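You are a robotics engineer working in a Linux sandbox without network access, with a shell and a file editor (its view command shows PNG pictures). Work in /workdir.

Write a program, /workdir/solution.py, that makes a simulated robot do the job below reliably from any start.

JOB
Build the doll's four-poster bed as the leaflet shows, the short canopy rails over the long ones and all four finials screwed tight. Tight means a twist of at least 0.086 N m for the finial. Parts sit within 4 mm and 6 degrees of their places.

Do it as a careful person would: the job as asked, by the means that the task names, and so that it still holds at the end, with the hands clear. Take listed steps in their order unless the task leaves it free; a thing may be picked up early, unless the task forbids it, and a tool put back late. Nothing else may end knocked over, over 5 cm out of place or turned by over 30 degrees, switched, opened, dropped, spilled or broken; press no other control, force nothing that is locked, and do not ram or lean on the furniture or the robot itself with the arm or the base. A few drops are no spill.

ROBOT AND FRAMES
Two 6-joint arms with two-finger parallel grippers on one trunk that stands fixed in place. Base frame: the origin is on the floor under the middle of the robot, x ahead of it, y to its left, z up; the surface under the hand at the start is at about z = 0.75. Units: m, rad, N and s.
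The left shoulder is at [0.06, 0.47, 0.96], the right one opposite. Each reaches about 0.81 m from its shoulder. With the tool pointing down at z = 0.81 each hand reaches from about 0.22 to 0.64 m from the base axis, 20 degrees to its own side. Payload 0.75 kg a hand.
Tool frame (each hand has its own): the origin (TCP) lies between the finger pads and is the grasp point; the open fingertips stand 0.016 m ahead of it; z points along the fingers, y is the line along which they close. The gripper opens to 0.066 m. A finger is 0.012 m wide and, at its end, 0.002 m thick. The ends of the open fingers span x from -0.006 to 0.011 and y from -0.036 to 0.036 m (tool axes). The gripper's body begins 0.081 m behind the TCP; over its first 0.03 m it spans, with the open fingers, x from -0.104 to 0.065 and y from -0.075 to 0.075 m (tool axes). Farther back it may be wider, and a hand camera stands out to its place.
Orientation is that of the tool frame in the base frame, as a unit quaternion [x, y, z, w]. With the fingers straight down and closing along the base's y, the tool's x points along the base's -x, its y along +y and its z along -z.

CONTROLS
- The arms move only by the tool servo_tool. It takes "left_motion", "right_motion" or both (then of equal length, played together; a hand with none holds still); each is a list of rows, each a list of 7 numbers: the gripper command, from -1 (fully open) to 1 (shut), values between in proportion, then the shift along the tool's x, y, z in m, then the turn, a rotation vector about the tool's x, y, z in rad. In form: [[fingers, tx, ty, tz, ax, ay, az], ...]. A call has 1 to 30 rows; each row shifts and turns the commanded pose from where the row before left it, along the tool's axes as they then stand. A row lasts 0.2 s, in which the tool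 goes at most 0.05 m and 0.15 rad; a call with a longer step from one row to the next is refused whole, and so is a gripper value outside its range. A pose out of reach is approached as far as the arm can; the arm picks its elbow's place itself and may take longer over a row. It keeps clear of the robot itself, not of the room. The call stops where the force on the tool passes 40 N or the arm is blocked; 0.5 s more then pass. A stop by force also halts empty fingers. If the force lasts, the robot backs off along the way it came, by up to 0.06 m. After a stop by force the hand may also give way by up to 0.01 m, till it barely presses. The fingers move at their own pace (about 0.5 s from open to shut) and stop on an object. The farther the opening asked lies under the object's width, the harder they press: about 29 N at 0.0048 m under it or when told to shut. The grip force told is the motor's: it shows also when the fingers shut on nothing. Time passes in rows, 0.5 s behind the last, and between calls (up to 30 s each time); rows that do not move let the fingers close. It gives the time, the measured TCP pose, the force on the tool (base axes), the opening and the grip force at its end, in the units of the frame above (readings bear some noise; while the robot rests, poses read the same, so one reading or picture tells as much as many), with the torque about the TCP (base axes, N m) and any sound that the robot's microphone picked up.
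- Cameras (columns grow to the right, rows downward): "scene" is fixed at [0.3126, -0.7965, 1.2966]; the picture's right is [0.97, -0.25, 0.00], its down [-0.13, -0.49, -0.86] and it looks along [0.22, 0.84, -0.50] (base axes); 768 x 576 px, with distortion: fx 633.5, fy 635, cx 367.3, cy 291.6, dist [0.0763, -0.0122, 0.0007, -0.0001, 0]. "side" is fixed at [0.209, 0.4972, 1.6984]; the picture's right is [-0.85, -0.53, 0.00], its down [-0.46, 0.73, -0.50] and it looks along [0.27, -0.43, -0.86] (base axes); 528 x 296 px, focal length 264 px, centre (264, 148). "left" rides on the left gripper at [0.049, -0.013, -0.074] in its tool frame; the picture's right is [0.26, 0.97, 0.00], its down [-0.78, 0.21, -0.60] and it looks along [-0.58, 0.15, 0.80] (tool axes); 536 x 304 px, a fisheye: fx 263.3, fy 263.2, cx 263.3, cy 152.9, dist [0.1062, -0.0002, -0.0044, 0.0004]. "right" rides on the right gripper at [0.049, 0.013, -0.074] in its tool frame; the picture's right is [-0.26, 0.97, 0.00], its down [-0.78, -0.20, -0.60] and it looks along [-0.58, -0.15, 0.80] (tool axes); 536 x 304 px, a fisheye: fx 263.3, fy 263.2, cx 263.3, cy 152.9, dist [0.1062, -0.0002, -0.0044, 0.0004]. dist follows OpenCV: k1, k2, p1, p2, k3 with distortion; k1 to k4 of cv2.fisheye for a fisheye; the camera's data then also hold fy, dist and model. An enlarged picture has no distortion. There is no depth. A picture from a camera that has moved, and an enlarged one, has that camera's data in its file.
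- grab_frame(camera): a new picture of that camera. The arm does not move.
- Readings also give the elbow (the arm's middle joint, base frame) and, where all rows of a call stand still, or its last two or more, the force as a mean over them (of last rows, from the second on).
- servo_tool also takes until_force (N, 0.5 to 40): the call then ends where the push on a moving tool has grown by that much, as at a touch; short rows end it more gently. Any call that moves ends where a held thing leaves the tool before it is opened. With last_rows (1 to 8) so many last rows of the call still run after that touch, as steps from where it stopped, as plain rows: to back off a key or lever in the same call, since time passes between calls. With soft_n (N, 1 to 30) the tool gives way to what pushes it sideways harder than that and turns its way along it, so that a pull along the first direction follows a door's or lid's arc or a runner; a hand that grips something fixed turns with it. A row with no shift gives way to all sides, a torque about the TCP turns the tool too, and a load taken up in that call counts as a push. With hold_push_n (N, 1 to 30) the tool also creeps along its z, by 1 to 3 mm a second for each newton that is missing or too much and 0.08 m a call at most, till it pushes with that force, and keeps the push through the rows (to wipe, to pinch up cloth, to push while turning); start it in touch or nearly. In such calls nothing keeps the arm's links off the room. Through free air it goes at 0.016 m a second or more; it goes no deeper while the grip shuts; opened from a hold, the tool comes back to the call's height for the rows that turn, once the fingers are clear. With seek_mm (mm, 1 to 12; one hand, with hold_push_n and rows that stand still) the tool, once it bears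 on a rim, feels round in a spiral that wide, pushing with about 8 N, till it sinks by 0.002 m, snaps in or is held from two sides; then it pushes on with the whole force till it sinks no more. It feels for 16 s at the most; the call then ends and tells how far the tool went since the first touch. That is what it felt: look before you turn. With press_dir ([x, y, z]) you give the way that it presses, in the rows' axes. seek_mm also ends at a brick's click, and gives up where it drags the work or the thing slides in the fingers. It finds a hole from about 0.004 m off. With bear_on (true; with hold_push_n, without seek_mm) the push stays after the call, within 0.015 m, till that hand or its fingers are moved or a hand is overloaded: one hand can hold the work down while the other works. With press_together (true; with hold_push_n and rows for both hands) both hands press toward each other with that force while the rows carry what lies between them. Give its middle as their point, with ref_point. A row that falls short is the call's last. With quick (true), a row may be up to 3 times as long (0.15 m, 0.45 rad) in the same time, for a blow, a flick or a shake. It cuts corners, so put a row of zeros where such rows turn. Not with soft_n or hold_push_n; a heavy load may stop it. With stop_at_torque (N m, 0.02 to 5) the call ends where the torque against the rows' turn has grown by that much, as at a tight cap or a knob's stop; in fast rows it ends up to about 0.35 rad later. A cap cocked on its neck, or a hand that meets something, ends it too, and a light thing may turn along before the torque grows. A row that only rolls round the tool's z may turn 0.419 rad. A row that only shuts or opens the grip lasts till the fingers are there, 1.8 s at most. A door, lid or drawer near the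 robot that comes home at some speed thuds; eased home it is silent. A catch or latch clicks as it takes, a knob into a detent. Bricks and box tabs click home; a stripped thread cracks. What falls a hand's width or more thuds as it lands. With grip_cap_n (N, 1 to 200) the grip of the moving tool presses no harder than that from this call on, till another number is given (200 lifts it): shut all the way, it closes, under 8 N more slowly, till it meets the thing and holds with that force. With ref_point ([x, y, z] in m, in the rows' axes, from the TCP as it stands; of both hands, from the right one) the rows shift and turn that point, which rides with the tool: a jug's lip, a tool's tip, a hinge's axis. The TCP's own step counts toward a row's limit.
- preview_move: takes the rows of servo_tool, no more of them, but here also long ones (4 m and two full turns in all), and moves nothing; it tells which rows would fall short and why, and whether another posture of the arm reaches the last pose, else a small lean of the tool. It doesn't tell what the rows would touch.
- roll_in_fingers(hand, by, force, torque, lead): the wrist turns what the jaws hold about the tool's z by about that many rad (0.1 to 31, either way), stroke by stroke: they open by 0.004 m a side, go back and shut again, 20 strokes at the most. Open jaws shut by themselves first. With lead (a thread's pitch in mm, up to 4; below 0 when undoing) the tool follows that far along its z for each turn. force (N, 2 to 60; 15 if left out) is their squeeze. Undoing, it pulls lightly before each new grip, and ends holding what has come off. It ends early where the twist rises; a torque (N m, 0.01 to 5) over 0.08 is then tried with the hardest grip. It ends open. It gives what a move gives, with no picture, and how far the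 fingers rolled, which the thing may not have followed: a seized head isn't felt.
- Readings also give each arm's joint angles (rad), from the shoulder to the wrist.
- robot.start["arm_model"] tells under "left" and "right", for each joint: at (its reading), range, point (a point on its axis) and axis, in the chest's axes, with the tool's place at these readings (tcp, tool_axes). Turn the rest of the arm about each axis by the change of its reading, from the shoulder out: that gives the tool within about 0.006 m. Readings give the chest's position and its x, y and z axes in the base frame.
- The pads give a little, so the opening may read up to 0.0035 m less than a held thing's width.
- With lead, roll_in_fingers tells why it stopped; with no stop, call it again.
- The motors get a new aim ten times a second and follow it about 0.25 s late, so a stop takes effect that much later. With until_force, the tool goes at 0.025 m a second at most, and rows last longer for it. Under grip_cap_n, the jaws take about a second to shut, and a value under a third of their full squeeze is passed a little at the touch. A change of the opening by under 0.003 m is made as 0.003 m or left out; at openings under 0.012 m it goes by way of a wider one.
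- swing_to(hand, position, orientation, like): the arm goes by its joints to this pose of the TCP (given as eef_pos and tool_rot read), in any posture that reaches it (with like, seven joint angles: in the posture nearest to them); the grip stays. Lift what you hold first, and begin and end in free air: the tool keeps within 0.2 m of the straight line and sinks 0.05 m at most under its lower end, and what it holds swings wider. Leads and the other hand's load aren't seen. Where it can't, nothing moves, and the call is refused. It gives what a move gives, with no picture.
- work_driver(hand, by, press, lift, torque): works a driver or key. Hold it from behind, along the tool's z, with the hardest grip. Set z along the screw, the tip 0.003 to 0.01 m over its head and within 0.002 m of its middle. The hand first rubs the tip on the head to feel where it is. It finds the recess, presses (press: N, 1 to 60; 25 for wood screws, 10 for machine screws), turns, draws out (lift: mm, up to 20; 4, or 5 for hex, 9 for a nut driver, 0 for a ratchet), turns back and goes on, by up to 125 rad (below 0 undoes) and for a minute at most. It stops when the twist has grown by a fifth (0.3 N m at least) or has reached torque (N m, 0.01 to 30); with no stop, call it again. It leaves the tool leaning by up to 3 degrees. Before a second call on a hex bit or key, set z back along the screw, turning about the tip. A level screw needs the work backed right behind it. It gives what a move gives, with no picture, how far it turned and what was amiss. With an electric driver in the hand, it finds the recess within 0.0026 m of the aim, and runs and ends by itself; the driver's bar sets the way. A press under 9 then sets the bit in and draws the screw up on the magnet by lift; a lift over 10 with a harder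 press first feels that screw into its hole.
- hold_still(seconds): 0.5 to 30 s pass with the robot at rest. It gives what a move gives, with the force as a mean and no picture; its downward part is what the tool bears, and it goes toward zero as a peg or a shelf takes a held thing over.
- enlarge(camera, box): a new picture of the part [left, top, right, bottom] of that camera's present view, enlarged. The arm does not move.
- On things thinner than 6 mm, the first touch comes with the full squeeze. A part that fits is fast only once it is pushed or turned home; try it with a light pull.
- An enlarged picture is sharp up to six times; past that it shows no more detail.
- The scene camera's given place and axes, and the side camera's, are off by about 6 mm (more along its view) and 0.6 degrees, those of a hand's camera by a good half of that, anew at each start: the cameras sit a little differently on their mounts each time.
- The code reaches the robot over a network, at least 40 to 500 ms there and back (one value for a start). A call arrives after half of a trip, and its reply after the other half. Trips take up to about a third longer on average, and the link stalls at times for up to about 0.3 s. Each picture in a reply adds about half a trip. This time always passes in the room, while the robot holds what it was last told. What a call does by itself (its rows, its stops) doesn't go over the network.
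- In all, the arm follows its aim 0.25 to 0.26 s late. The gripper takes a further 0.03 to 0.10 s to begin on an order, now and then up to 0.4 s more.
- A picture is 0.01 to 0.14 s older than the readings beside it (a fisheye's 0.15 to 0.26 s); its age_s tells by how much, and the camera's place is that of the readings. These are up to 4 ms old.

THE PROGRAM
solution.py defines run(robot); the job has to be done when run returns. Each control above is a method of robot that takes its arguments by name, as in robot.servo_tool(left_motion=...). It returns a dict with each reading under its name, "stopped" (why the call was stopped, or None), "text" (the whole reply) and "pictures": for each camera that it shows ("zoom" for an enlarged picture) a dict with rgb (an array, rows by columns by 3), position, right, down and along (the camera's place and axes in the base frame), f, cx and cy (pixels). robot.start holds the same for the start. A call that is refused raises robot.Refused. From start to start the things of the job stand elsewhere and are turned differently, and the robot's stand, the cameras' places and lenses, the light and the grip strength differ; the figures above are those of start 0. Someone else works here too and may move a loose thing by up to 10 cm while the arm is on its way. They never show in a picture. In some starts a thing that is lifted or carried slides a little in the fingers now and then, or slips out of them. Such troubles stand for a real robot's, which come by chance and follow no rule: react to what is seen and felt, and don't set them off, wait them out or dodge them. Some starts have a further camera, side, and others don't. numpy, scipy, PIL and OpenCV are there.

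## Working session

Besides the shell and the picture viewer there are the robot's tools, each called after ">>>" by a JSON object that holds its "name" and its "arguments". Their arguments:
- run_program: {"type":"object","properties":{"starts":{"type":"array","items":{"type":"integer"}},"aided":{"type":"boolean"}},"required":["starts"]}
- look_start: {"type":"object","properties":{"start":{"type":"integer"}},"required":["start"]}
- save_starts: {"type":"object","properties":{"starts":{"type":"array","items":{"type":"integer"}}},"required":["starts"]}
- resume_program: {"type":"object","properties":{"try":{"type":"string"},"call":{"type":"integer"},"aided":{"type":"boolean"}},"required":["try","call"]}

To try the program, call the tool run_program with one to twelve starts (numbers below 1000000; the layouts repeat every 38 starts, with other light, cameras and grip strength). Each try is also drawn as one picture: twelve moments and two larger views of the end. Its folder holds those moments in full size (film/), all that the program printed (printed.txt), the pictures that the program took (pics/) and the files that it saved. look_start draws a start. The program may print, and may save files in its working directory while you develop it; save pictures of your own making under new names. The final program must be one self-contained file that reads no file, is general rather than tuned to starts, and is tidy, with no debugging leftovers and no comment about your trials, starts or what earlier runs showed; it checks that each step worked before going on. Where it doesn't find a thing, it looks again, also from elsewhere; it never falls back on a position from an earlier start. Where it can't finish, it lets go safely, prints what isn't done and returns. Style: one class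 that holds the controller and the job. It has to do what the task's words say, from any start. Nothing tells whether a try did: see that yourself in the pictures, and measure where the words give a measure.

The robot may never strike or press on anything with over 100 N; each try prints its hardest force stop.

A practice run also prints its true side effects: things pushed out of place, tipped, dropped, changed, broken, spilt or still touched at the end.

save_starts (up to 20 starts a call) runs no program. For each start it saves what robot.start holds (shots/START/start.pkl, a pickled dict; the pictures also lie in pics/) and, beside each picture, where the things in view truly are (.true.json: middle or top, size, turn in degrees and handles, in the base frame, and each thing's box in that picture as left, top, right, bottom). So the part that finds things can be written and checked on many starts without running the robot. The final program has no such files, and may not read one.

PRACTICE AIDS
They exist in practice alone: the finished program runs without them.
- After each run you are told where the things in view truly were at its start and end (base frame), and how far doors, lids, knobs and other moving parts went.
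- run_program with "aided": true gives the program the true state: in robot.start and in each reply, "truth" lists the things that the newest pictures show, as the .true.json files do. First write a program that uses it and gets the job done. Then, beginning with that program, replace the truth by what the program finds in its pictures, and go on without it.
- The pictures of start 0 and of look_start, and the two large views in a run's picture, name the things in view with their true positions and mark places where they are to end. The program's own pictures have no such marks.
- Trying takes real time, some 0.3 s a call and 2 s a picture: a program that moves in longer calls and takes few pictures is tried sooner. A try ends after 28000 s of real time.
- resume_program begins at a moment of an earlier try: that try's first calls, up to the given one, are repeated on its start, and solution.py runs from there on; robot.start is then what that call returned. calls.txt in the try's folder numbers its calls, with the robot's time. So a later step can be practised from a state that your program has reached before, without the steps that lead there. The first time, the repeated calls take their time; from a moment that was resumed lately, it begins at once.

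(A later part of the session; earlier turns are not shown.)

```bash
cd /workdir && ls && wc -l src/*.py dev/*.py tools/*.py && cat tools/mk.sh && cat src/10_geom.py src/15_arm.py
```

```text
__pycache__
dev
pics
runs
shots
solution.py
src
start0
tmp
tools
   250 src/10_geom.py
   104 src/15_arm.py
   131 src/20_models.py
   134 src/25_pictures.py
   148 src/30_belief.py
   200 src/40_seeing.py
   162 src/50_moving.py
   133 src/60_survey.py
   128 src/70_planning.py
   123 src/75_handling.py
    97 src/76_fitting.py
    60 src/77_screwing.py
   122 src/80_job.py
     4 src/90_run.py
    15 dev/fin1.py
    45 dev/fin2.py
    18 dev/fin3.py
    30 dev/fin4.py
    26 dev/fin5.py
   104 dev/harness.py
    11 dev/job.py
     5 dev/survey.py
   133 tools/ba.py
    10 tools/band.py
    39 tools/dims.py
    66 tools/dry.py
    15 tools/ed.py
    81 tools/fit0.py
    39 tools/kin.py
    16 tools/lay.py
  1896 tools/lib.py
    18 tools/mont.py
    16 tools/mot.py
    23 tools/off.py
    21 tools/plot.py
     7 tools/summ.py
  4430 total
#!/bin/sh
# tools/mk.sh [dev/script.py]  -> solution.py (final if no script)
cd /workdir
if [ -n "$1" ]; then cat $(ls src/*.py | grep -v 90_run) dev/harness.py "$@" > solution.py; else cat src/*.py > solution.py; fi
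cat $(ls src/*.py | grep -v 90_run) dev/harness.py > tools/lib.py
python3 -m py_compile solution.py && wc -l solution.py
import itertools
from types import SimpleNamespace as Record

import cv2
import numpy as np
from scipy.linalg import block_diag
from scipy.spatial import ConvexHull
from scipy.spatial.transform import Rotation

MM = 0.001
EX, EY, EZ = np.eye(3)


# ---------------------------------------------------------------- rigid motions

def unit(v):
    return v / np.maximum(np.linalg.norm(v, axis=-1, keepdims=True), 1e-12)


def rot(vector):
    """Rotation matrix of a rotation vector."""
    return cv2.Rodrigues(np.asarray(vector, float))[0]


def rotvec(R):
    """Rotation vector of a rotation matrix or pose."""
    v = np.array([R[2, 1] - R[1, 2], R[0, 2] - R[2, 0], R[1, 0] - R[0, 1]]) / 2
    sin, cos = np.linalg.norm(v), (R[0, 0] + R[1, 1] + R[2, 2] - 1) / 2
    if cos < -0.99:
        return cv2.Rodrigues(np.ascontiguousarray(R[:3, :3]))[0].ravel()
    return v if sin < 1e-9 else v * np.arctan2(sin, cos) / sin


def pose(R=None, p=(0, 0, 0)):
    T = np.eye(4)
    T[:3, 3] = p
    if R is not None:
        T[:3, :3] = R
    return T


def shift(x, y, z):
    return pose(None, (x, y, z))


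def turn(axis, angle):
    """Pose of a turn about an axis; many angles give many poses."""
    K = pose(skew(axis)) - np.diag([0, 0, 0, 1])
    angle = np.asarray(angle)[..., None, None]
    return np.eye(4) + np.sin(angle) * K + (1 - np.cos(angle)) * (K @ K)


def inv(T):
    result = np.zeros_like(T)
    result[..., :3, :3] = np.swapaxes(T[..., :3, :3], -1, -2)
    result[..., :3, 3:] = -result[..., :3, :3] @ T[..., :3, 3:]
    result[..., 3, 3] = 1
    return result


def apply(T, points):
    return np.asarray(points) @ np.swapaxes(T[..., :3, :3], -1, -2) + (T[:3, 3] if T.ndim == 2 else T[..., None, :3, 3])


def skew(v):
    return np.array([[0, -v[2], v[1]], [v[2], 0, -v[0]], [-v[1], v[0], 0]])


def nudge(step):
    """Pose of a small shift and turn."""
    return pose(rot(step[3:]), step[:3])


def twist(T):
    """The shift and turn that make up a pose."""
    return np.r_[T[:3, 3], rotvec(T)]


def adjoint(T):
    """Carries a small shift and turn from the axes of T into the axes that T is given in."""
    R = T[:3, :3]
    return np.block([[R, skew(T[:3, 3]) @ R], [np.zeros((3, 3)), R]])


# ---------------------------------------------------------------- shapes (built in mm)

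def solid(corners, material):
    """A convex piece, as its corners and its bounding planes."""
    corners = np.asarray(corners, float) * MM
    planes = np.unique(ConvexHull(corners).equations.round(7), axis=0)
    return Record(corners=corners, planes=planes, material=material)


def edge(a, b, normal_a, normal_b):
    """Samples of a sharp edge: point, tangent and the normals of its two faces."""
    a, b = np.asarray(a, float), np.asarray(b, float)
    count = max(1, int(np.linalg.norm(b - a) / 1.2))
    points = a + np.outer((np.arange(count) + 0.5) / count, b - a)
    return np.c_[points * MM, np.tile(np.r_[unit(b - a), normal_a, normal_b], (count, 1))]


def box(centre, size):
    return np.array([np.subtract(centre, np.divide(size, 2)), np.add(centre, np.divide(size, 2))])


def slab(x, y, length, width, bottom, top):
    return box((x, y, (bottom + top) / 2), (length, width, top - bottom))


def carve(block, cut):
    """The boxes that remain of a box when another is cut out of it."""
    if np.any(np.minimum(block[1], cut[1]) <= np.maximum(block[0], cut[0])):
        return [block]
    rest, block = [], block.copy()
    for axis, side in itertools.product((2, 0, 1), (0, 1)):
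        if block[0, axis] < cut[side, axis] < block[1, axis]:
            rest.append(block.copy())
            rest[-1][1 - side, axis] = block[side, axis] = cut[side, axis]
    return rest


def blocks(material, boxes, cuts=()):
    """A piece made of upright boxes, less the boxes cut out of them."""
    for cut in cuts:
        boxes = [rest for block in boxes for rest in carve(block, cut)]
    bounds = np.array(boxes)
    edges = []
    for axis in range(3):
        u, v = np.eye(3)[(axis + 1) % 3], np.eye(3)[(axis + 2) % 3]
        w, stops = np.eye(3)[axis], np.unique(bounds[:, :, axis].round(5))
        lines = {(round(b[i] @ u, 5), round(b[j] @ v, 5)) for b in boxes for i in (0, 1) for j in (0, 1)}
        quarters = np.array([(1, 1), (1, -1), (-1, 1), (-1, -1)])
        for a, b in sorted(lines):
            foot = a * u + b * v
            probes = foot + np.outer((stops[1:] + stops[:-1]) / 2, w)[:, None] + 0.001 * quarters @ [u, v]
            probes = probes[:, :, None]
            filled = ((probes > bounds[:, 0]) & (probes < bounds[:, 1])).all(-1).any(-1)
            for pattern, run in itertools.groupby(range(len(filled)), lambda k: tuple(filled[k])):
                if sum(pattern) == 1:
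                    run, (su, sv) = list(run), -quarters[np.argmax(pattern)]
                    edges.append(edge(foot + stops[run[0]] * w, foot + stops[run[-1] + 1] * w, su * u, sv * v))
    solids = [solid(list(itertools.product(*block.T)), material) for block in boxes]
    return Record(solids=solids, edges=edges, flanks=[])


def plate(material, contour, thickness, pieces=(slice(None),)):
    """A board: its contour runs anticlockwise in y and z and falls into convex pieces; its thickness lies along x."""
    ring, half = np.array([(0, y, z) for y, z in contour], float), EX * thickness / 2
    normals = unit(np.cross(np.roll(ring, -1, 0) - ring, EX))
    edges = [edge(a + side * half, b + side * half, normal, side * EX)
             for a, b, normal in zip(ring, np.roll(ring, -1, 0), normals) for side in (1, -1)]
    edges += [edge(a - half, a + half, before, after)
              for a, before, after in zip(ring, np.roll(normals, 1, 0), normals)
              if before @ after < 0.8 and np.cross(before, after)[0] > 0]
    return Record(solids=[solid(np.r_[ring[k] + half, ring[k] - half], material) for k in pieces], edges=edges, flanks=[])


def circle(x, z, radius, normal_a, normal_b):
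    """Samples of a round edge about an upright axis; its normals are given as (outward, upward)."""
    angle = np.linspace(0, 2 * np.pi, max(24, int(5 * radius)), endpoint=False)
    out = np.c_[np.cos(angle), np.sin(angle), 0 * angle]
    return np.c_[(out * radius + (x, 0, z)) * MM, np.cross(EZ, out),
                 out * normal_a[0] + EZ * normal_a[1], out * normal_b[0] + EZ * normal_b[1]]


def turned(material, profile, rims=()):
    """A piece turned about z from (height, radius) pairs; rims are the pairs that show as edges."""
    profile = np.array(profile, float)
    angle = np.linspace(0, 2 * np.pi, 12, endpoint=False)
    out = np.c_[np.cos(angle), np.sin(angle), 0 * angle]
    solids, flanks, normals = [], [], [(0, -1)]
    for (z0, r0), (z1, r1) in zip(profile, profile[1:]):
        solids.append(solid(np.r_[out * r0 + EZ * z0, out * r1 + EZ * z1], material))
        count = max(1, int((z1 - z0) / 1.2))
        part = (np.arange(count) + 0.5) / count
        slope = (r1 - r0) / (z1 - z0)
        flanks.append(np.c_[(z0 + part * (z1 - z0)) * MM, (r0 + part * (r1 - r0)) * MM, np.full(count, slope)])
        normals.append(unit(np.array([1, -slope])))
    normals.append((0, 1))
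    edges = [circle(0, *profile[k], normals[:-1][k], normals[1:][k]) for k in rims]
    return Record(solids=solids, edges=edges, flanks=flanks)


def shape(*pieces, marks=(), rounding=0.0):
    """Joins pieces, and further edges, into the model of one thing."""
    solids = [s for piece in pieces for s in piece.solids]
    edges = [e for piece in pieces for e in piece.edges] + list(marks)
    flanks = [f for piece in pieces for f in piece.flanks]
    lines = np.repeat(np.arange(len(edges) + 2 * len(flanks)), [len(e) for e in edges + flanks + flanks])
    edges, flanks = np.vstack(edges), np.vstack(flanks + [np.zeros((0, 3))])
    corners = np.vstack([s.corners for s in solids])
    return Record(
        bounds=np.array([corners.min(0), corners.max(0)]), middle=(corners.min(0) + corners.max(0)) / 2,
        planes=np.vstack([s.planes for s in solids]).astype(np.float32),
        firsts=np.cumsum([0] + [len(s.planes) for s in solids[:-1]]),
        materials=np.array([s.material for s in solids]), boxes=np.array([len(s.planes) == 6 for s in solids]),
        balls=np.r_[edges[::6, :4] * (1, 1, 1, 0), np.pad(flanks[::4, :2], ((0, 0), (2, 0)))],
        corners=corners, edges=edges, flanks=flanks, lines=lines, rounding=rounding * MM)


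def outline(model, eye):
    """Points, tangents and line numbers of the edges and silhouettes that face an eye (model's axes)."""
    point, tangent, normal_a, normal_b = np.hsplit(model.edges, 4)
    sight, outward = unit(eye - point), normal_a + normal_b
    facing = np.array([(sight * normal_a).sum(1), (sight * normal_b).sum(1)])
    sideways = unit(np.cross(sight, tangent))
    sideways *= np.sign((sideways * outward).sum(1, keepdims=True))
    seen_at = np.where(facing.min(0)[:, None] > 0, unit(outward), sideways)
    flatness = (normal_a * normal_b).sum(1)
    points, tangents = [point + (np.abs(flatness[:, None]) < 0.1) * model.rounding * (seen_at - outward)], [tangent]
    keep = [np.where((flatness > 0.7) & (flatness < 0.999), facing.prod(0) < 0, facing.max(0) > 0.05)]
    z, radius, slope = model.flanks.T
    cos = (radius + slope * (eye[2] - z)) / max(np.hypot(eye[0], eye[1]), 1e-9)
    for side in (1, -1):
        angle = np.arctan2(eye[1], eye[0]) + side * np.arccos(np.clip(cos, -1, 1))
        out = np.c_[np.cos(angle), np.sin(angle), 0 * angle]
        points.append(out * radius[:, None] + np.outer(z, EZ))
        tangents.append(unit(out * slope[:, None] + EZ))
        keep.append(np.abs(cos) < 0.98)
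    keep = np.concatenate(keep)
    return np.vstack(points)[keep], np.vstack(tangents)[keep], model.lines[keep]


def trace(model, eye, rays):
    """How far along each ray (in its own lengths) the model is first hit, and the material there."""
    depth, material = np.full(len(rays), np.inf), np.zeros(len(rays), int)
    steps = (model.bounds[:, None] - eye) / np.where(rays == 0, 1e-12, rays)
    near = np.flatnonzero(np.maximum(steps.min(0).max(1), 0) < steps.max(0).min(1))
    if len(near):
        normals = model.planes[:, :3]
        rate = normals @ rays[near].T.astype(np.float32) + np.float32(1e-12)
        at = -(normals @ eye + model.planes[:, 3]).astype(np.float32)[:, None] / rate
        enter = np.maximum.reduceat(np.where(rate < 0, at, 0), model.firsts)
        leave = np.minimum.reduceat(np.where(rate > 0, at, 1e9), model.firsts)
        enter[enter >= leave] = np.inf
        depth[near], material[near] = enter.min(0), model.materials[enter.argmin(0)]
    return depth, material


def distance(model, points, within=0.06):
    """About how far points lie outside the model (below zero inside it)."""
    result = np.linalg.norm(np.maximum(0, np.maximum(model.bounds[0] - points, points - model.bounds[1])), axis=1)
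    near = np.flatnonzero(result < within)
    if len(near):
        height = model.planes[:, :3] @ points[near].T.astype(np.float32) + model.planes[:, 3:]
        beyond = np.maximum.reduceat(height, model.firsts)
        diagonal = np.sqrt(np.add.reduceat(np.maximum(height, 0) ** 2, model.firsts))
        exact = np.where(model.boxes[:, None] & (beyond > 0), diagonal, beyond).min(0)
        result[near] = np.where(result[near] > 0, np.maximum(exact, result[near]), exact)
    return result


# ---------------------------------------------------------------- the arms

SHOULDER = np.array([0.06, 0.47, 0.96])
ELBOW_OFFSET, LINK, HAND = 0.05955, 0.3, 0.1997
UPPER_ARM = np.hypot(ELBOW_OFFSET, LINK)
JOINTS = [(EZ, pose()), (EY, pose()), (EY, shift(ELBOW_OFFSET, 0, LINK) @ turn(EY, -np.pi / 2)),
          (EX, shift(LINK, 0, 0)), (EY, pose()), (EX, pose())]
FLANGE = shift(HAND, 0, 0) @ turn(EY, np.pi / 2)
JOINT_RANGE = np.array([(-2.0, -1.7, 0.43, -2.95, 0.2, -2.95), (2.0, 1.17, 2.5, 2.95, 2.1, 2.95)])
EASY_RANGE = JOINT_RANGE + [[0.12], [-0.05]]
ARM_MASSES, LINK_WEIGHT = ((1, (0.02, 0, 0.2)), (2, (0.17, 0, 0)), (6, (0, 0, -0.115))), 7.5
RESTING_LEAD = np.array([0, -7, -9, 0, -3, 0]) / 1000
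READING_NOISE = np.array([0.1, 0.1, 0.1, 1, 1, 1]) / 1000
WIDEST = 0.066
CAMERA_MOUNTS = {'left': nudge(np.array([48.75, -12.75, -74.54, -543.8, -418.4, 1264.5]) / 1000),
                 'right': nudge(np.array([47.8, 13.36, -73.84, -447.9, -582.5, 1759.1]) / 1000)}


def links(q):
    """Poses of the six links and of the tool, from the shoulder, for one set of joint angles or many."""
    poses = [pose()]
    for k, (axis, offset) in enumerate(JOINTS):
        poses.append(poses[-1] @ offset @ turn(axis, q[..., k]))
    return poses[1:] + [poses[-1] @ FLANGE]


def screws(q):
    """The shift and turn of the tool, in its own axes, that each joint makes."""
    *poses, tool = links(q)
    return np.array([adjoint(inv(tool) @ T)[:, 3:] @ axis for T, (axis, _) in zip(poses, JOINTS)]).T


def joint_angles(tool):
    """Joint angles for poses of the tool from the shoulder, with the elbow up; stretched where out of reach."""
    wrist = tool @ inv(FLANGE)
    x, y, z = np.moveaxis(wrist[..., :3, 3], -1, 0)
    waist, rise, span = np.arctan2(y, x), np.arctan2(z, np.hypot(x, y)), np.sqrt(x * x + y * y + z * z)
    above = np.arccos(np.clip((UPPER_ARM ** 2 + span ** 2 - LINK ** 2) / (2 * UPPER_ARM * span), -1, 1))
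    below = np.arccos(np.clip((LINK ** 2 + span ** 2 - UPPER_ARM ** 2) / (2 * LINK * span), -1, 1))
    shoulder, pitch = np.pi / 2 - rise - above - np.arctan2(ELBOW_OFFSET, LINK), below - rise
    M = turn(EY, -pitch) @ turn(EZ, -waist) @ wrist
    return np.stack([waist, shoulder, pitch - shoulder + np.pi / 2, np.arctan2(M[..., 1, 0], -M[..., 2, 0]),
                     np.arccos(np.clip(M[..., 0, 0], -1, 1)), np.arctan2(M[..., 0, 1], M[..., 0, 2])], -1)


def outreach(q):
    """How far the wrist is from the upright axis of the first joint."""
    return ELBOW_OFFSET * np.cos(q[..., 1]) + LINK * (np.sin(q[..., 1]) + np.sin(q[..., 1] + q[..., 2]))


def dead_band(q):
    """How far each joint's command must lead it, downward and upward, against its load and its friction."""
    poses, torques = links(q), np.zeros(6)
    for link, centre in ARM_MASSES:
        for k in range(min(link, 5) + 1):
            lever = apply(poses[link], centre) - poses[k][:3, 3]
            torques[k] -= LINK_WEIGHT * np.cross(poses[k][:3, :3] @ JOINTS[k][0], lever)[2]
    sag = torques * (0, -2.9, -1.48, -8.42, -4.37, 0)
    friction = (2.44, 8.57, 6.71, 2.26, 3.77, 2.82) + np.abs(torques) * (0, 1.55, 0, 0, 0, 0)
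    return np.array([sag - friction, sag + friction]) / 1000


def rods(*segments):
    """Balls (x, y, z, radius) strung between pairs of balls that are given in mm."""
    balls = []
    for a, b in np.array(segments, float):
        part, length = 0, max(np.linalg.norm(b[:3] - a[:3]), 1e-6)
        while part < 1 - 0.3 * b[3] / length:
            balls.append(a + (b - a) * part)
            part += 1.1 * balls[-1][3] / length
        balls.append(b)
    return np.array(balls) * MM


FINGER = rods([(0.5, 1.8, 14.7, 2), (-24, 10, -50, 10.5)], [(7, 1.8, 14.7, 2), (14, 6.5, -24, 7)],
              [(20, 8.5, -36, 9), (18, 11, -54, 12)], [(3, 4.5, -4, 5), (-2, 13, -52, 13.5)],
              [(-9, 12, -70, 16), (9, 12, -70, 16)])
PALM = rods([(-15, -60, -97, 21), (-15, 60, -97, 21)], [(7, -60, -97, 21), (7, 60, -97, 21)],
            [(-99, -10, -110, 16), (-45, -10, -127, 16)], [(-99, 10, -110, 16), (-45, 10, -127, 16)],
            [(-5, 0, -135, 37), (-5, 0, -200, 37)])
HAND_CAMERA = rods([(50, -13, -84, 17), (30, -13, -98, 13)])
ARM_BALLS = {1: rods([(0, 0, 225, 45), (0, 0, 300, 45)]), 2: rods([(0, 0, 0, 50), (270, 0, 0, 36)])}


def hand_balls(side, opening):
    """Balls that fill a hand, in its tool's axes; side is 1 for the left hand and -1 for the right."""
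    shut = np.r_[FINGER, FINGER * (1, -1, 1, 1), PALM, HAND_CAMERA * (1, side, 1, 1)]
    slide = np.zeros_like(shut)
    slide[:2 * len(FINGER), 1] = np.repeat([0.5, -0.5], len(FINGER))
    return shut + np.multiply.outer(opening, slide)


def moved(T, balls):
    centres = apply(T, balls[..., :3])
    return np.concatenate([centres, np.broadcast_to(balls[..., 3:], centres.shape[:-1] + (1,))], -1)


def gap_between(balls, others):
    """The least gap between each of many sets of balls and one further set."""
    a, b = balls[..., :3], others[:, :3]
    squares = (a * a).sum(-1)[..., None] + (b * b).sum(-1) - 2 * a @ b.T
    return ((np.sqrt(np.abs(squares)) - others[:, 3]).min(-1) - balls[..., 3]).min(-1)
```

```bash
cd /workdir && cat src/20_models.py src/25_pictures.py
```

```text
# ---------------------------------------------------------------- the kit (sizes in mm)

TABLE = 0.75
OTHER, RED, PALE, GREY, BRASS = range(5)
CORNERS = list(itertools.product((-135, 135), (80, -80)))
POCKETS = (-87, -29, 29, 87)
STUD = np.array([0, 0, 189 * MM])  # the top of a post


def spins(count):
    return turn(EZ, np.linspace(0, 2 * np.pi, count, endpoint=False))


def holds(width, points, depths, tilts, cost, faces=(pose(),)):
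    """Ways to grip a part across the y of some faces, at points (x, z) that lie a depth beyond the TCP."""
    return [Record(tool=shift(x * MM, y * MM, z * MM) @ face @ turn(EY, np.pi - np.radians(tilt)) @ flip
                   @ shift(-3 * MM, 0, -depth * MM), width=width * MM, cost=cost(x + y, z, depth, tilt))
            for (x, y, z), depth, tilt, face, flip in itertools.product(points, depths, tilts, faces, spins(2))]


def kind(name, model, grips=(), alike=2, entry=0, ends=((0, 0, 0),), rests=(pose(),)):
    """A sort of thing: its shape, grips, symmetry, how deep its ends enter their seat and how it can lie."""
    grips = [g for g in grips if min(
        (distance(model, b[:, :3]) - b[:, 3]).min()
        for b in (moved(g.tool, hand_balls(side, g.width + 16 * MM)) for side in (1, -1))) > 5 * MM]
    return Record(name=name, model=model, alike=spins(alike), entry=entry * MM, ends=np.array(ends) * MM,
                  grips=np.array([g.tool for g in grips]), widths=np.array([g.width for g in grips]),
                  costs=np.array([g.cost for g in grips]),
                  rests=[shift(0, 0, -apply(T, model.corners)[:, 2].min()) @ shift(*-apply(T, model.middle)[:2], 0) @ T
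                         for T in rests])


def strip(name, length, width, height, stations, entry, holes=()):
    """A slat or a canopy rail."""
    rims = [circle(x, z, 3.45, (0, up), (0, up)) for x in holes for z, up in ((height, 1), (0, -1))]
    model = shape(blocks(RED if holes else PALE, [slab(0, 0, length, width, 0, height)]), marks=rims, rounding=0.8)
    points = [(x, 0, height / 2) for x in stations]
    by_edges = holds(width, points, (7, 17.5 - height / 2), range(-60, 61, 10),
                     lambda x, z, depth, tilt: (x / 100) ** 2 + (tilt / 60) ** 2 + depth / 3)
    by_faces = holds(height, points, (6,), range(-45, 46, 15),
                     lambda x, z, depth, tilt: 4 + (x / 100) ** 2, turn(EX, (np.pi / 2, -np.pi / 2)))
    return kind(name, model, by_edges + by_faces, entry=entry, ends=np.outer(holes or (-76, 76), EX),
                rests=turn(EX, (0, np.pi / 2)))


def board(name, height):
    """A headboard or footboard."""
    def arch(y):
        return height - 89.4 + np.sqrt(89.4 ** 2 - y ** 2)
    tongue = [(-40, 13), (-40, 0), (40, 0), (40, 13)]
    panel = [(62, 13)] + [(y, arch(y)) for y in np.linspace(62, -62, 15)] + [(-62, 13)]
    model = shape(plate(RED, tongue + panel, 8, (slice(4), slice(4, None))), rounding=0.8)
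    points = [(0, y, arch(y) - 18) for y in (-44, -22, 0, 22, 44)]
    grips = holds(8, points, (0,), range(-90, 91, 15),
                  lambda x, z, depth, tilt: (x / 30) ** 2 + (tilt / 60) ** 2, [turn(EZ, np.pi / 2)])
    return kind(name, model, grips, entry=13, ends=np.outer((-40, 40), EY), rests=turn(EY, (0, np.pi / 2)))


def post():
    profile = [(42, 7), (47, 10), (52, 7), (59, 9), (67, 9.9), (149, 6.9), (154, 9), (165, 9)]
    model = shape(blocks(RED, [slab(0, 0, 10.8, 10.8, 0, 17), slab(0, 0, 19.8, 19.8, 17, 42)]), turned(RED, profile, [-1]),
                  turned(BRASS, [(165, 2.9), (188, 2.9), (189, 2)], [-1]), rounding=0.8)
    grips = [g for z in (72, 100, 128, 158) for g in holds(
        2 * np.interp(z, *np.transpose(profile)), [(0, 0, z)], (0,), (0, 20, 35, 50, 65, 80, 95, 115),
        lambda x, z, depth, tilt: z / 60 + (tilt / 70) ** 2, spins(16))]
    return kind('post', model, grips, alike=4, entry=17, rests=turn(EY, (0, np.pi / 2)))


def finial():
    profile = [(0, 7.5), (3.5, 10.5), (12, 10.5), (17.5, 9.4), (22.5, 5.5), (26, 1.3)]
    model = shape(turned(BRASS, profile, range(5)), marks=[circle(0, 26, 1.3, (0, 1), (0, 1))])
    grips = holds(21, [(0, 0, 9.5)], (5, 10), (0, 15, 25, 35, 45, 55, 65, 78, 90, 110),
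                  lambda x, z, depth, tilt: (tilt / 50) ** 2 + depth / 10, spins(24))
    grips += holds(26, [(0, 0, 13)], (10,), (0,), lambda *_: 6, spins(24) @ turn(EX, np.pi / 2))
    return kind('finial', model, grips, alike=24, entry=2.3, rests=turn(EY, (0, np.radians(95))))


def frame():
    beams = [slab(x, y, 26, 26, 24, 60) for x, y in CORNERS]
    beams += [slab(0, y, 250, 16, 28, 56) for y in (-80, 80)] + [slab(x, 0, 20, 140, 28, 56) for x in (-135, 135)]
    cuts = [slab(x, y, 11.4, 11.4, 42, 70) for x, y in CORNERS]
    cuts += [slab(x, 0, 8.4, 80.4, 42, 70) for x in (-135, 135)] + [slab(x, 0, 27, 164.2, 50, 70) for x in POCKETS]
    feet = Record(solids=blocks(RED, [slab(x, y, 16, 16, 0, 24) for x, y in CORNERS]).solids, edges=[], flanks=[])
    return kind('frame', shape(blocks(RED, beams, cuts), feet, rounding=0.5))


def tray(name, base, fittings, contents):
    """A tray of the kit with the parts that come on it, as (kind, x, y, z); only its upper edges show well."""
    pieces = [blocks(GREY, [base]), blocks(PALE, fittings)]
    for piece in pieces:
        piece.edges = [e for e in piece.edges if e[0, 8] + e[0, 11] > 0]
    result = kind(name, shape(*pieces, rounding=1), alike=1)
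    result.contents = [(sort, shift(x * MM, y * MM, z * MM)) for sort, x, y, z in contents]
    return result


FRAME, POST, FINIAL = frame(), post(), finial()
HEADBOARD, FOOTBOARD = board('headboard', 105), board('footboard', 68)
SLAT = strip('slat', 163, 26, 10, (-66, -50, -30, 0, 30, 50, 66), 6)
LONG_RAIL = strip('long rail', 298, 18, 8, range(-105, 106, 35), 24, (-135, 135))
SHORT_RAIL = strip('short rail', 188, 18, 8, (-72, -50, -25, 0, 25, 50, 72), 16, (-80, 80))
TRAYS = [
    tray('rail tray', slab(0, 0, 322, 84, 0, 8), [slab(x, 0, 10, 76, 8, 16) for x in (-90, 90)],
         [(LONG_RAIL, 0, y, 16) for y in (-26, 26)]),
    tray('slat tray', slab(0, 0, 210, 330, 0, 8), [slab(x, 0, 10, 316, 8, 16) for x in (-50, 50)],
         [(SLAT, 0, y, 16) for y in (-142, -84, -26, 32)] + [(SHORT_RAIL, 0, y, 16) for y in (88, 142)]),
    tray('post tray', slab(0, 4.5, 230, 301, 0, 8), [slab(0, 0, 170, 132, 8, 22), slab(0, 135, 210, 34, 8, 26)],
         [(HEADBOARD, -45, 0, 9), (FOOTBOARD, 45, 0, 9)] + [(POST, x, 135, 9) for x in (-84, -28, 28, 84)])]
ROBOT_STAND = kind('stand', shape(blocks(OTHER, [slab(-100, 0, 580, 1400, 0, 835)]
                                         + [slab(20, y, 290, 220, 835, 990) for y in (-470, 470)])))
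LEAFLET = kind('leaflet', shape(plate(OTHER, [(140, 0), (340, 0), (295, 280), (280, 280)], 500)))

# The leaflet's steps, as (kind, seat). The frame's x points to the foot end, its y away from the robot.
STEPS = [(sort, shift(x * MM, y * MM, z * MM) @ turn(EZ, np.radians(yaw))) for sort, x, y, z, yaw in (
    [(SLAT, x, 0, 50, 90) for x in POCKETS]
    + [(HEADBOARD, -135, 0, 43, 0), (FOOTBOARD, 135, 0, 43, 0)]
    + [(POST, x, y, 43, 0) for x, y in CORNERS]
    + [(LONG_RAIL, 0, y, 208, 0) for y in (80, -80)]
    + [(SHORT_RAIL, x, 0, 216, 90) for x in (-135, 135)]
    + [(FINIAL, x, y, 229.7, 0) for x, y in CORNERS])]

BACK = shift(0, 0, -0.045)  # where the tool waits before it closes in on a part
HOVER = 0.015  # how far a carried part stays over its seat
CANOPY = 0.224  # the height of the short rails' tops, where the finials end up
PITCH = 0.001
TIGHT = 0.086
LIGHT, FIRM, UNCAPPED = 6, 25, 200  # limits for the grip, in N
PLAY = 0.012  # how much wider than a part the fingers open
CRAMPED = 20  # the cost of a grip that leaves less room than is wanted


# ---------------------------------------------------------------- pictures

TONE_AXES = np.array([(1, -1, 0), (0, 0.6, -0.6), (0.1, 0.1, 0.1)], np.float32)
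COLOURS = np.array([(205, 182, 152), (130, 80, 60), (240, 212, 155), (122, 132, 132), (160, 125, 50)])
TONES = np.log(COLOURS + 12) @ TONE_AXES.T
CREDIBLE, SURE = 0.5, 0.6


def fisheye(lens, rays):
    """Pixels of a fisheye picture that rays (x/z, y/z) fall on."""
    radius = np.linalg.norm(rays, axis=1, keepdims=True) + 1e-9
    angle = np.arctan(radius)
    bent = angle * np.polyval([*lens['dist'][::-1], 1], angle ** 2)
    return rays / radius * bent * lens['f'] + (lens['cx'], lens['cy'])


def project(view, points):
    return points[..., :2] / np.maximum(points[..., 2:], MM) * view.f + view.centre


def sight_rays(view, pixels):
    return np.c_[(pixels - view.centre) / view.f, np.ones(len(pixels))]


def ball_depths(view, balls):
    """How far off the nearest ball (camera's axes) is, at every fourth pixel."""
    rows, columns = np.mgrid[1.5:view.size[1]:4, 1.5:view.size[0]:4]
    rays = unit(sight_rays(view, np.c_[columns.ravel(), rows.ravel()])).astype(np.float32)
    reach = np.linalg.norm(balls[:, :3], axis=1)
    depth = np.full(len(rays), 9, np.float32)
    for k in np.argsort(-reach):
        if balls[k, 2] > balls[k, 3]:
            depth[rays @ balls[k, :3].astype(np.float32) > np.sqrt(reach[k] ** 2 - balls[k, 3] ** 2)] = reach[k]
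    return cv2.erode(depth.reshape(rows.shape), np.ones((3, 3)))


def slopes(view, level):
    """The change of tone across and down a picture that is halved in size so many times."""
    if level not in view.slopes:
        tones = view.tones
        for _ in range(level):
            tones = cv2.pyrDown(tones)
        both = np.dstack([cv2.Sobel(tones, -1, 1, 0, scale=0.35), cv2.Sobel(tones, -1, 0, 1, scale=0.35)])
        fingers = (view.arm_depth < 0.11).astype(np.float32)
        both[cv2.resize(fingers, tones.shape[1::-1], interpolation=cv2.INTER_AREA) > 0.1] = 0
        both[[0, -1]] = both[:, [0, -1]] = 0
        view.slopes[level] = both
    return view.slopes[level]


def blank(view, level, pixels):
    """Wipes the edges round some pixels out of a picture's slopes."""
    field = slopes(view, level)
    for row, column in np.unique(np.rint(pixels[:, ::-1] / 2 ** level).astype(int), axis=0):
        field[row - 1:row + 2, column - 1:column + 2] = 0


def evidence(view, marks, pixels, level):
    """How well the picture bears out each of many placings (pixels) of a set of edge marks."""
    field = slopes(view, level)
    height, width, _ = field.shape
    at = np.clip(np.rint(pixels / 2 ** level), 0, (width - 1, height - 1)).astype(np.int32)
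    found = field.reshape(-1, 6).take((at[..., 1] * width + at[..., 0]).T, axis=0)
    expected = marks.contrast / ((marks.contrast ** 2).sum(1, keepdims=True) + 1e-9)
    across, along = (np.kron(way[:, :, None], np.eye(3)) for way in (marks.normal, marks.tangent))
    change = found @ np.dstack([across, along, across @ expected[:, :, None]]).astype(np.float32)
    energy = change[..., :6] ** 2 @ np.repeat(np.eye(2, dtype=np.float32), 3, 0)
    edged = (energy[..., 0] - energy[..., 1]) / (energy[..., 0] + energy[..., 1] + 0.003)
    return (0.5 * edged + np.clip(change[..., 6], -0.4, 0.7)).mean(0)


def coarse_step(view, marks, doubt, random):
    """The likeliest shift and turn of a thing within its doubt, by a search that narrows step by step."""
    root = np.linalg.cholesky(doubt + 1e-14 * np.eye(6))
    _, reach, ways = np.linalg.svd((marks.flow @ root).reshape(-1, 6) / np.sqrt(len(marks.flow)), full_matrices=False)
    root, best, scale = root @ ways.T, np.zeros((1, 6)), 1.4 * reach[0]
    flow = (marks.flow @ root).reshape(-1, 6)
    while scale > 0.7:
        sizes = np.minimum(1.4 if len(best) == 1 else 0.7, scale / reach) * (reach > 0.2 * scale)
        count = 800 if len(best) == 1 else 360
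        tries = np.r_[best, np.resize(best, (count, 6)) + random.standard_normal((count, 6)) * sizes]
        level = int(np.clip(np.log2(scale / 1.1), 0, 4))
        score = evidence(view, marks, marks.pixel + (tries @ flow.T).reshape(len(tries), -1, 2), level)
        best = tries[np.argsort(0.004 * (tries ** 2).sum(1) - score)[:8]]
        scale *= 0.4 if count == 800 else 0.7
    return root @ best[0]


def edge_peaks(view, marks, span=7):
    """Offsets along each mark's normal and the strength of the edges that lie there."""
    offsets = np.arange(-span - 2, span + 3)
    line = marks.pixel[:, None] + marks.normal[:, None] * offsets[:, None]
    colours = np.mean([cv2.remap(view.image, (line + side * marks.tangent[:, None]).astype(np.float32), None,
                                 cv2.INTER_LINEAR, borderMode=cv2.BORDER_REPLICATE) for side in (-2, 0, 2)], 0)
    change = np.linalg.norm(colours[:, 2:] - colours[:, :-2], axis=2)
    before, here, after = change[:, :-2], change[:, 1:-1], change[:, 2:]
    between = np.clip(0.5 * (before - after) / np.minimum(before - 2 * here + after, -1e-6), -1, 1)
    return offsets[2:-2] + between, here * ((here >= before) & (here > after) & (here > 5))


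def fine_step(view, marks, doubt, start, slack):
    """Fits marks, which lie at a first step from a thing's believed pose, to the nearest edges."""
    offsets, strength = edge_peaks(view, marks)
    each = np.arange(len(offsets))
    rates = np.c_[np.einsum('ij,ijk->ik', marks.normal, marks.flow), marks.outward * marks.scale]
    tolerance = np.hypot(0.7, 0.3 * MM * marks.scale)
    _, line, counts = np.unique(marks.line, return_inverse=True, return_counts=True)
    trust = 1 / (0.4 ** 2 + counts[line] * (0.15 ** 2 + (0.12 * MM * marks.scale) ** 2))
    prior = np.linalg.inv(block_diag(doubt + 1e-14 * np.eye(6), (0.25 * MM) ** 2))
    step = start = np.r_[start, 0]
    for width in np.geomspace(slack, 1, 8):
        expected = rates @ (step - start)
        near = np.exp(-0.5 * ((offsets - expected[:, None]) / (width * tolerance[:, None])) ** 2)
        chosen = (np.sqrt(strength) * near).argmax(1)
        miss = np.where(strength[each, chosen] > 0, (offsets[each, chosen] - expected) / tolerance, 99)
        weight = trust * np.minimum(1, strength[each, chosen] / 20) / (1 + (miss / (0.9 * width)) ** 2) ** 2
        information = (rates.T * weight) @ rates
        pull = (rates.T * weight) @ (offsets[each, chosen] + rates @ start)
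        step = np.linalg.solve(information + prior, pull)
    swell = information[:6, 6] / (information[6, 6] + prior[6, 6])
    matched = (np.abs(miss) < 1) * np.sqrt(strength[each, chosen] / np.maximum(strength.max(1), 12))
    return Record(step=step[:6], information=information[:6, :6] - np.outer(swell, information[6, :6]),
                  pull=pull[:6] - swell * pull[6], surprise=np.sqrt(step @ prior @ step), marks=marks, matched=matched,
                  quality=np.average(matched, weights=0.4 + marks.contrast.any(1)))


def subset(marks, chosen):
    return Record(**{name: values[chosen] for name, values in vars(marks).items()})


def thinned(marks, count):
    return subset(marks, np.unique(np.linspace(0, len(marks.pixel) - 1, count).astype(int)))
```

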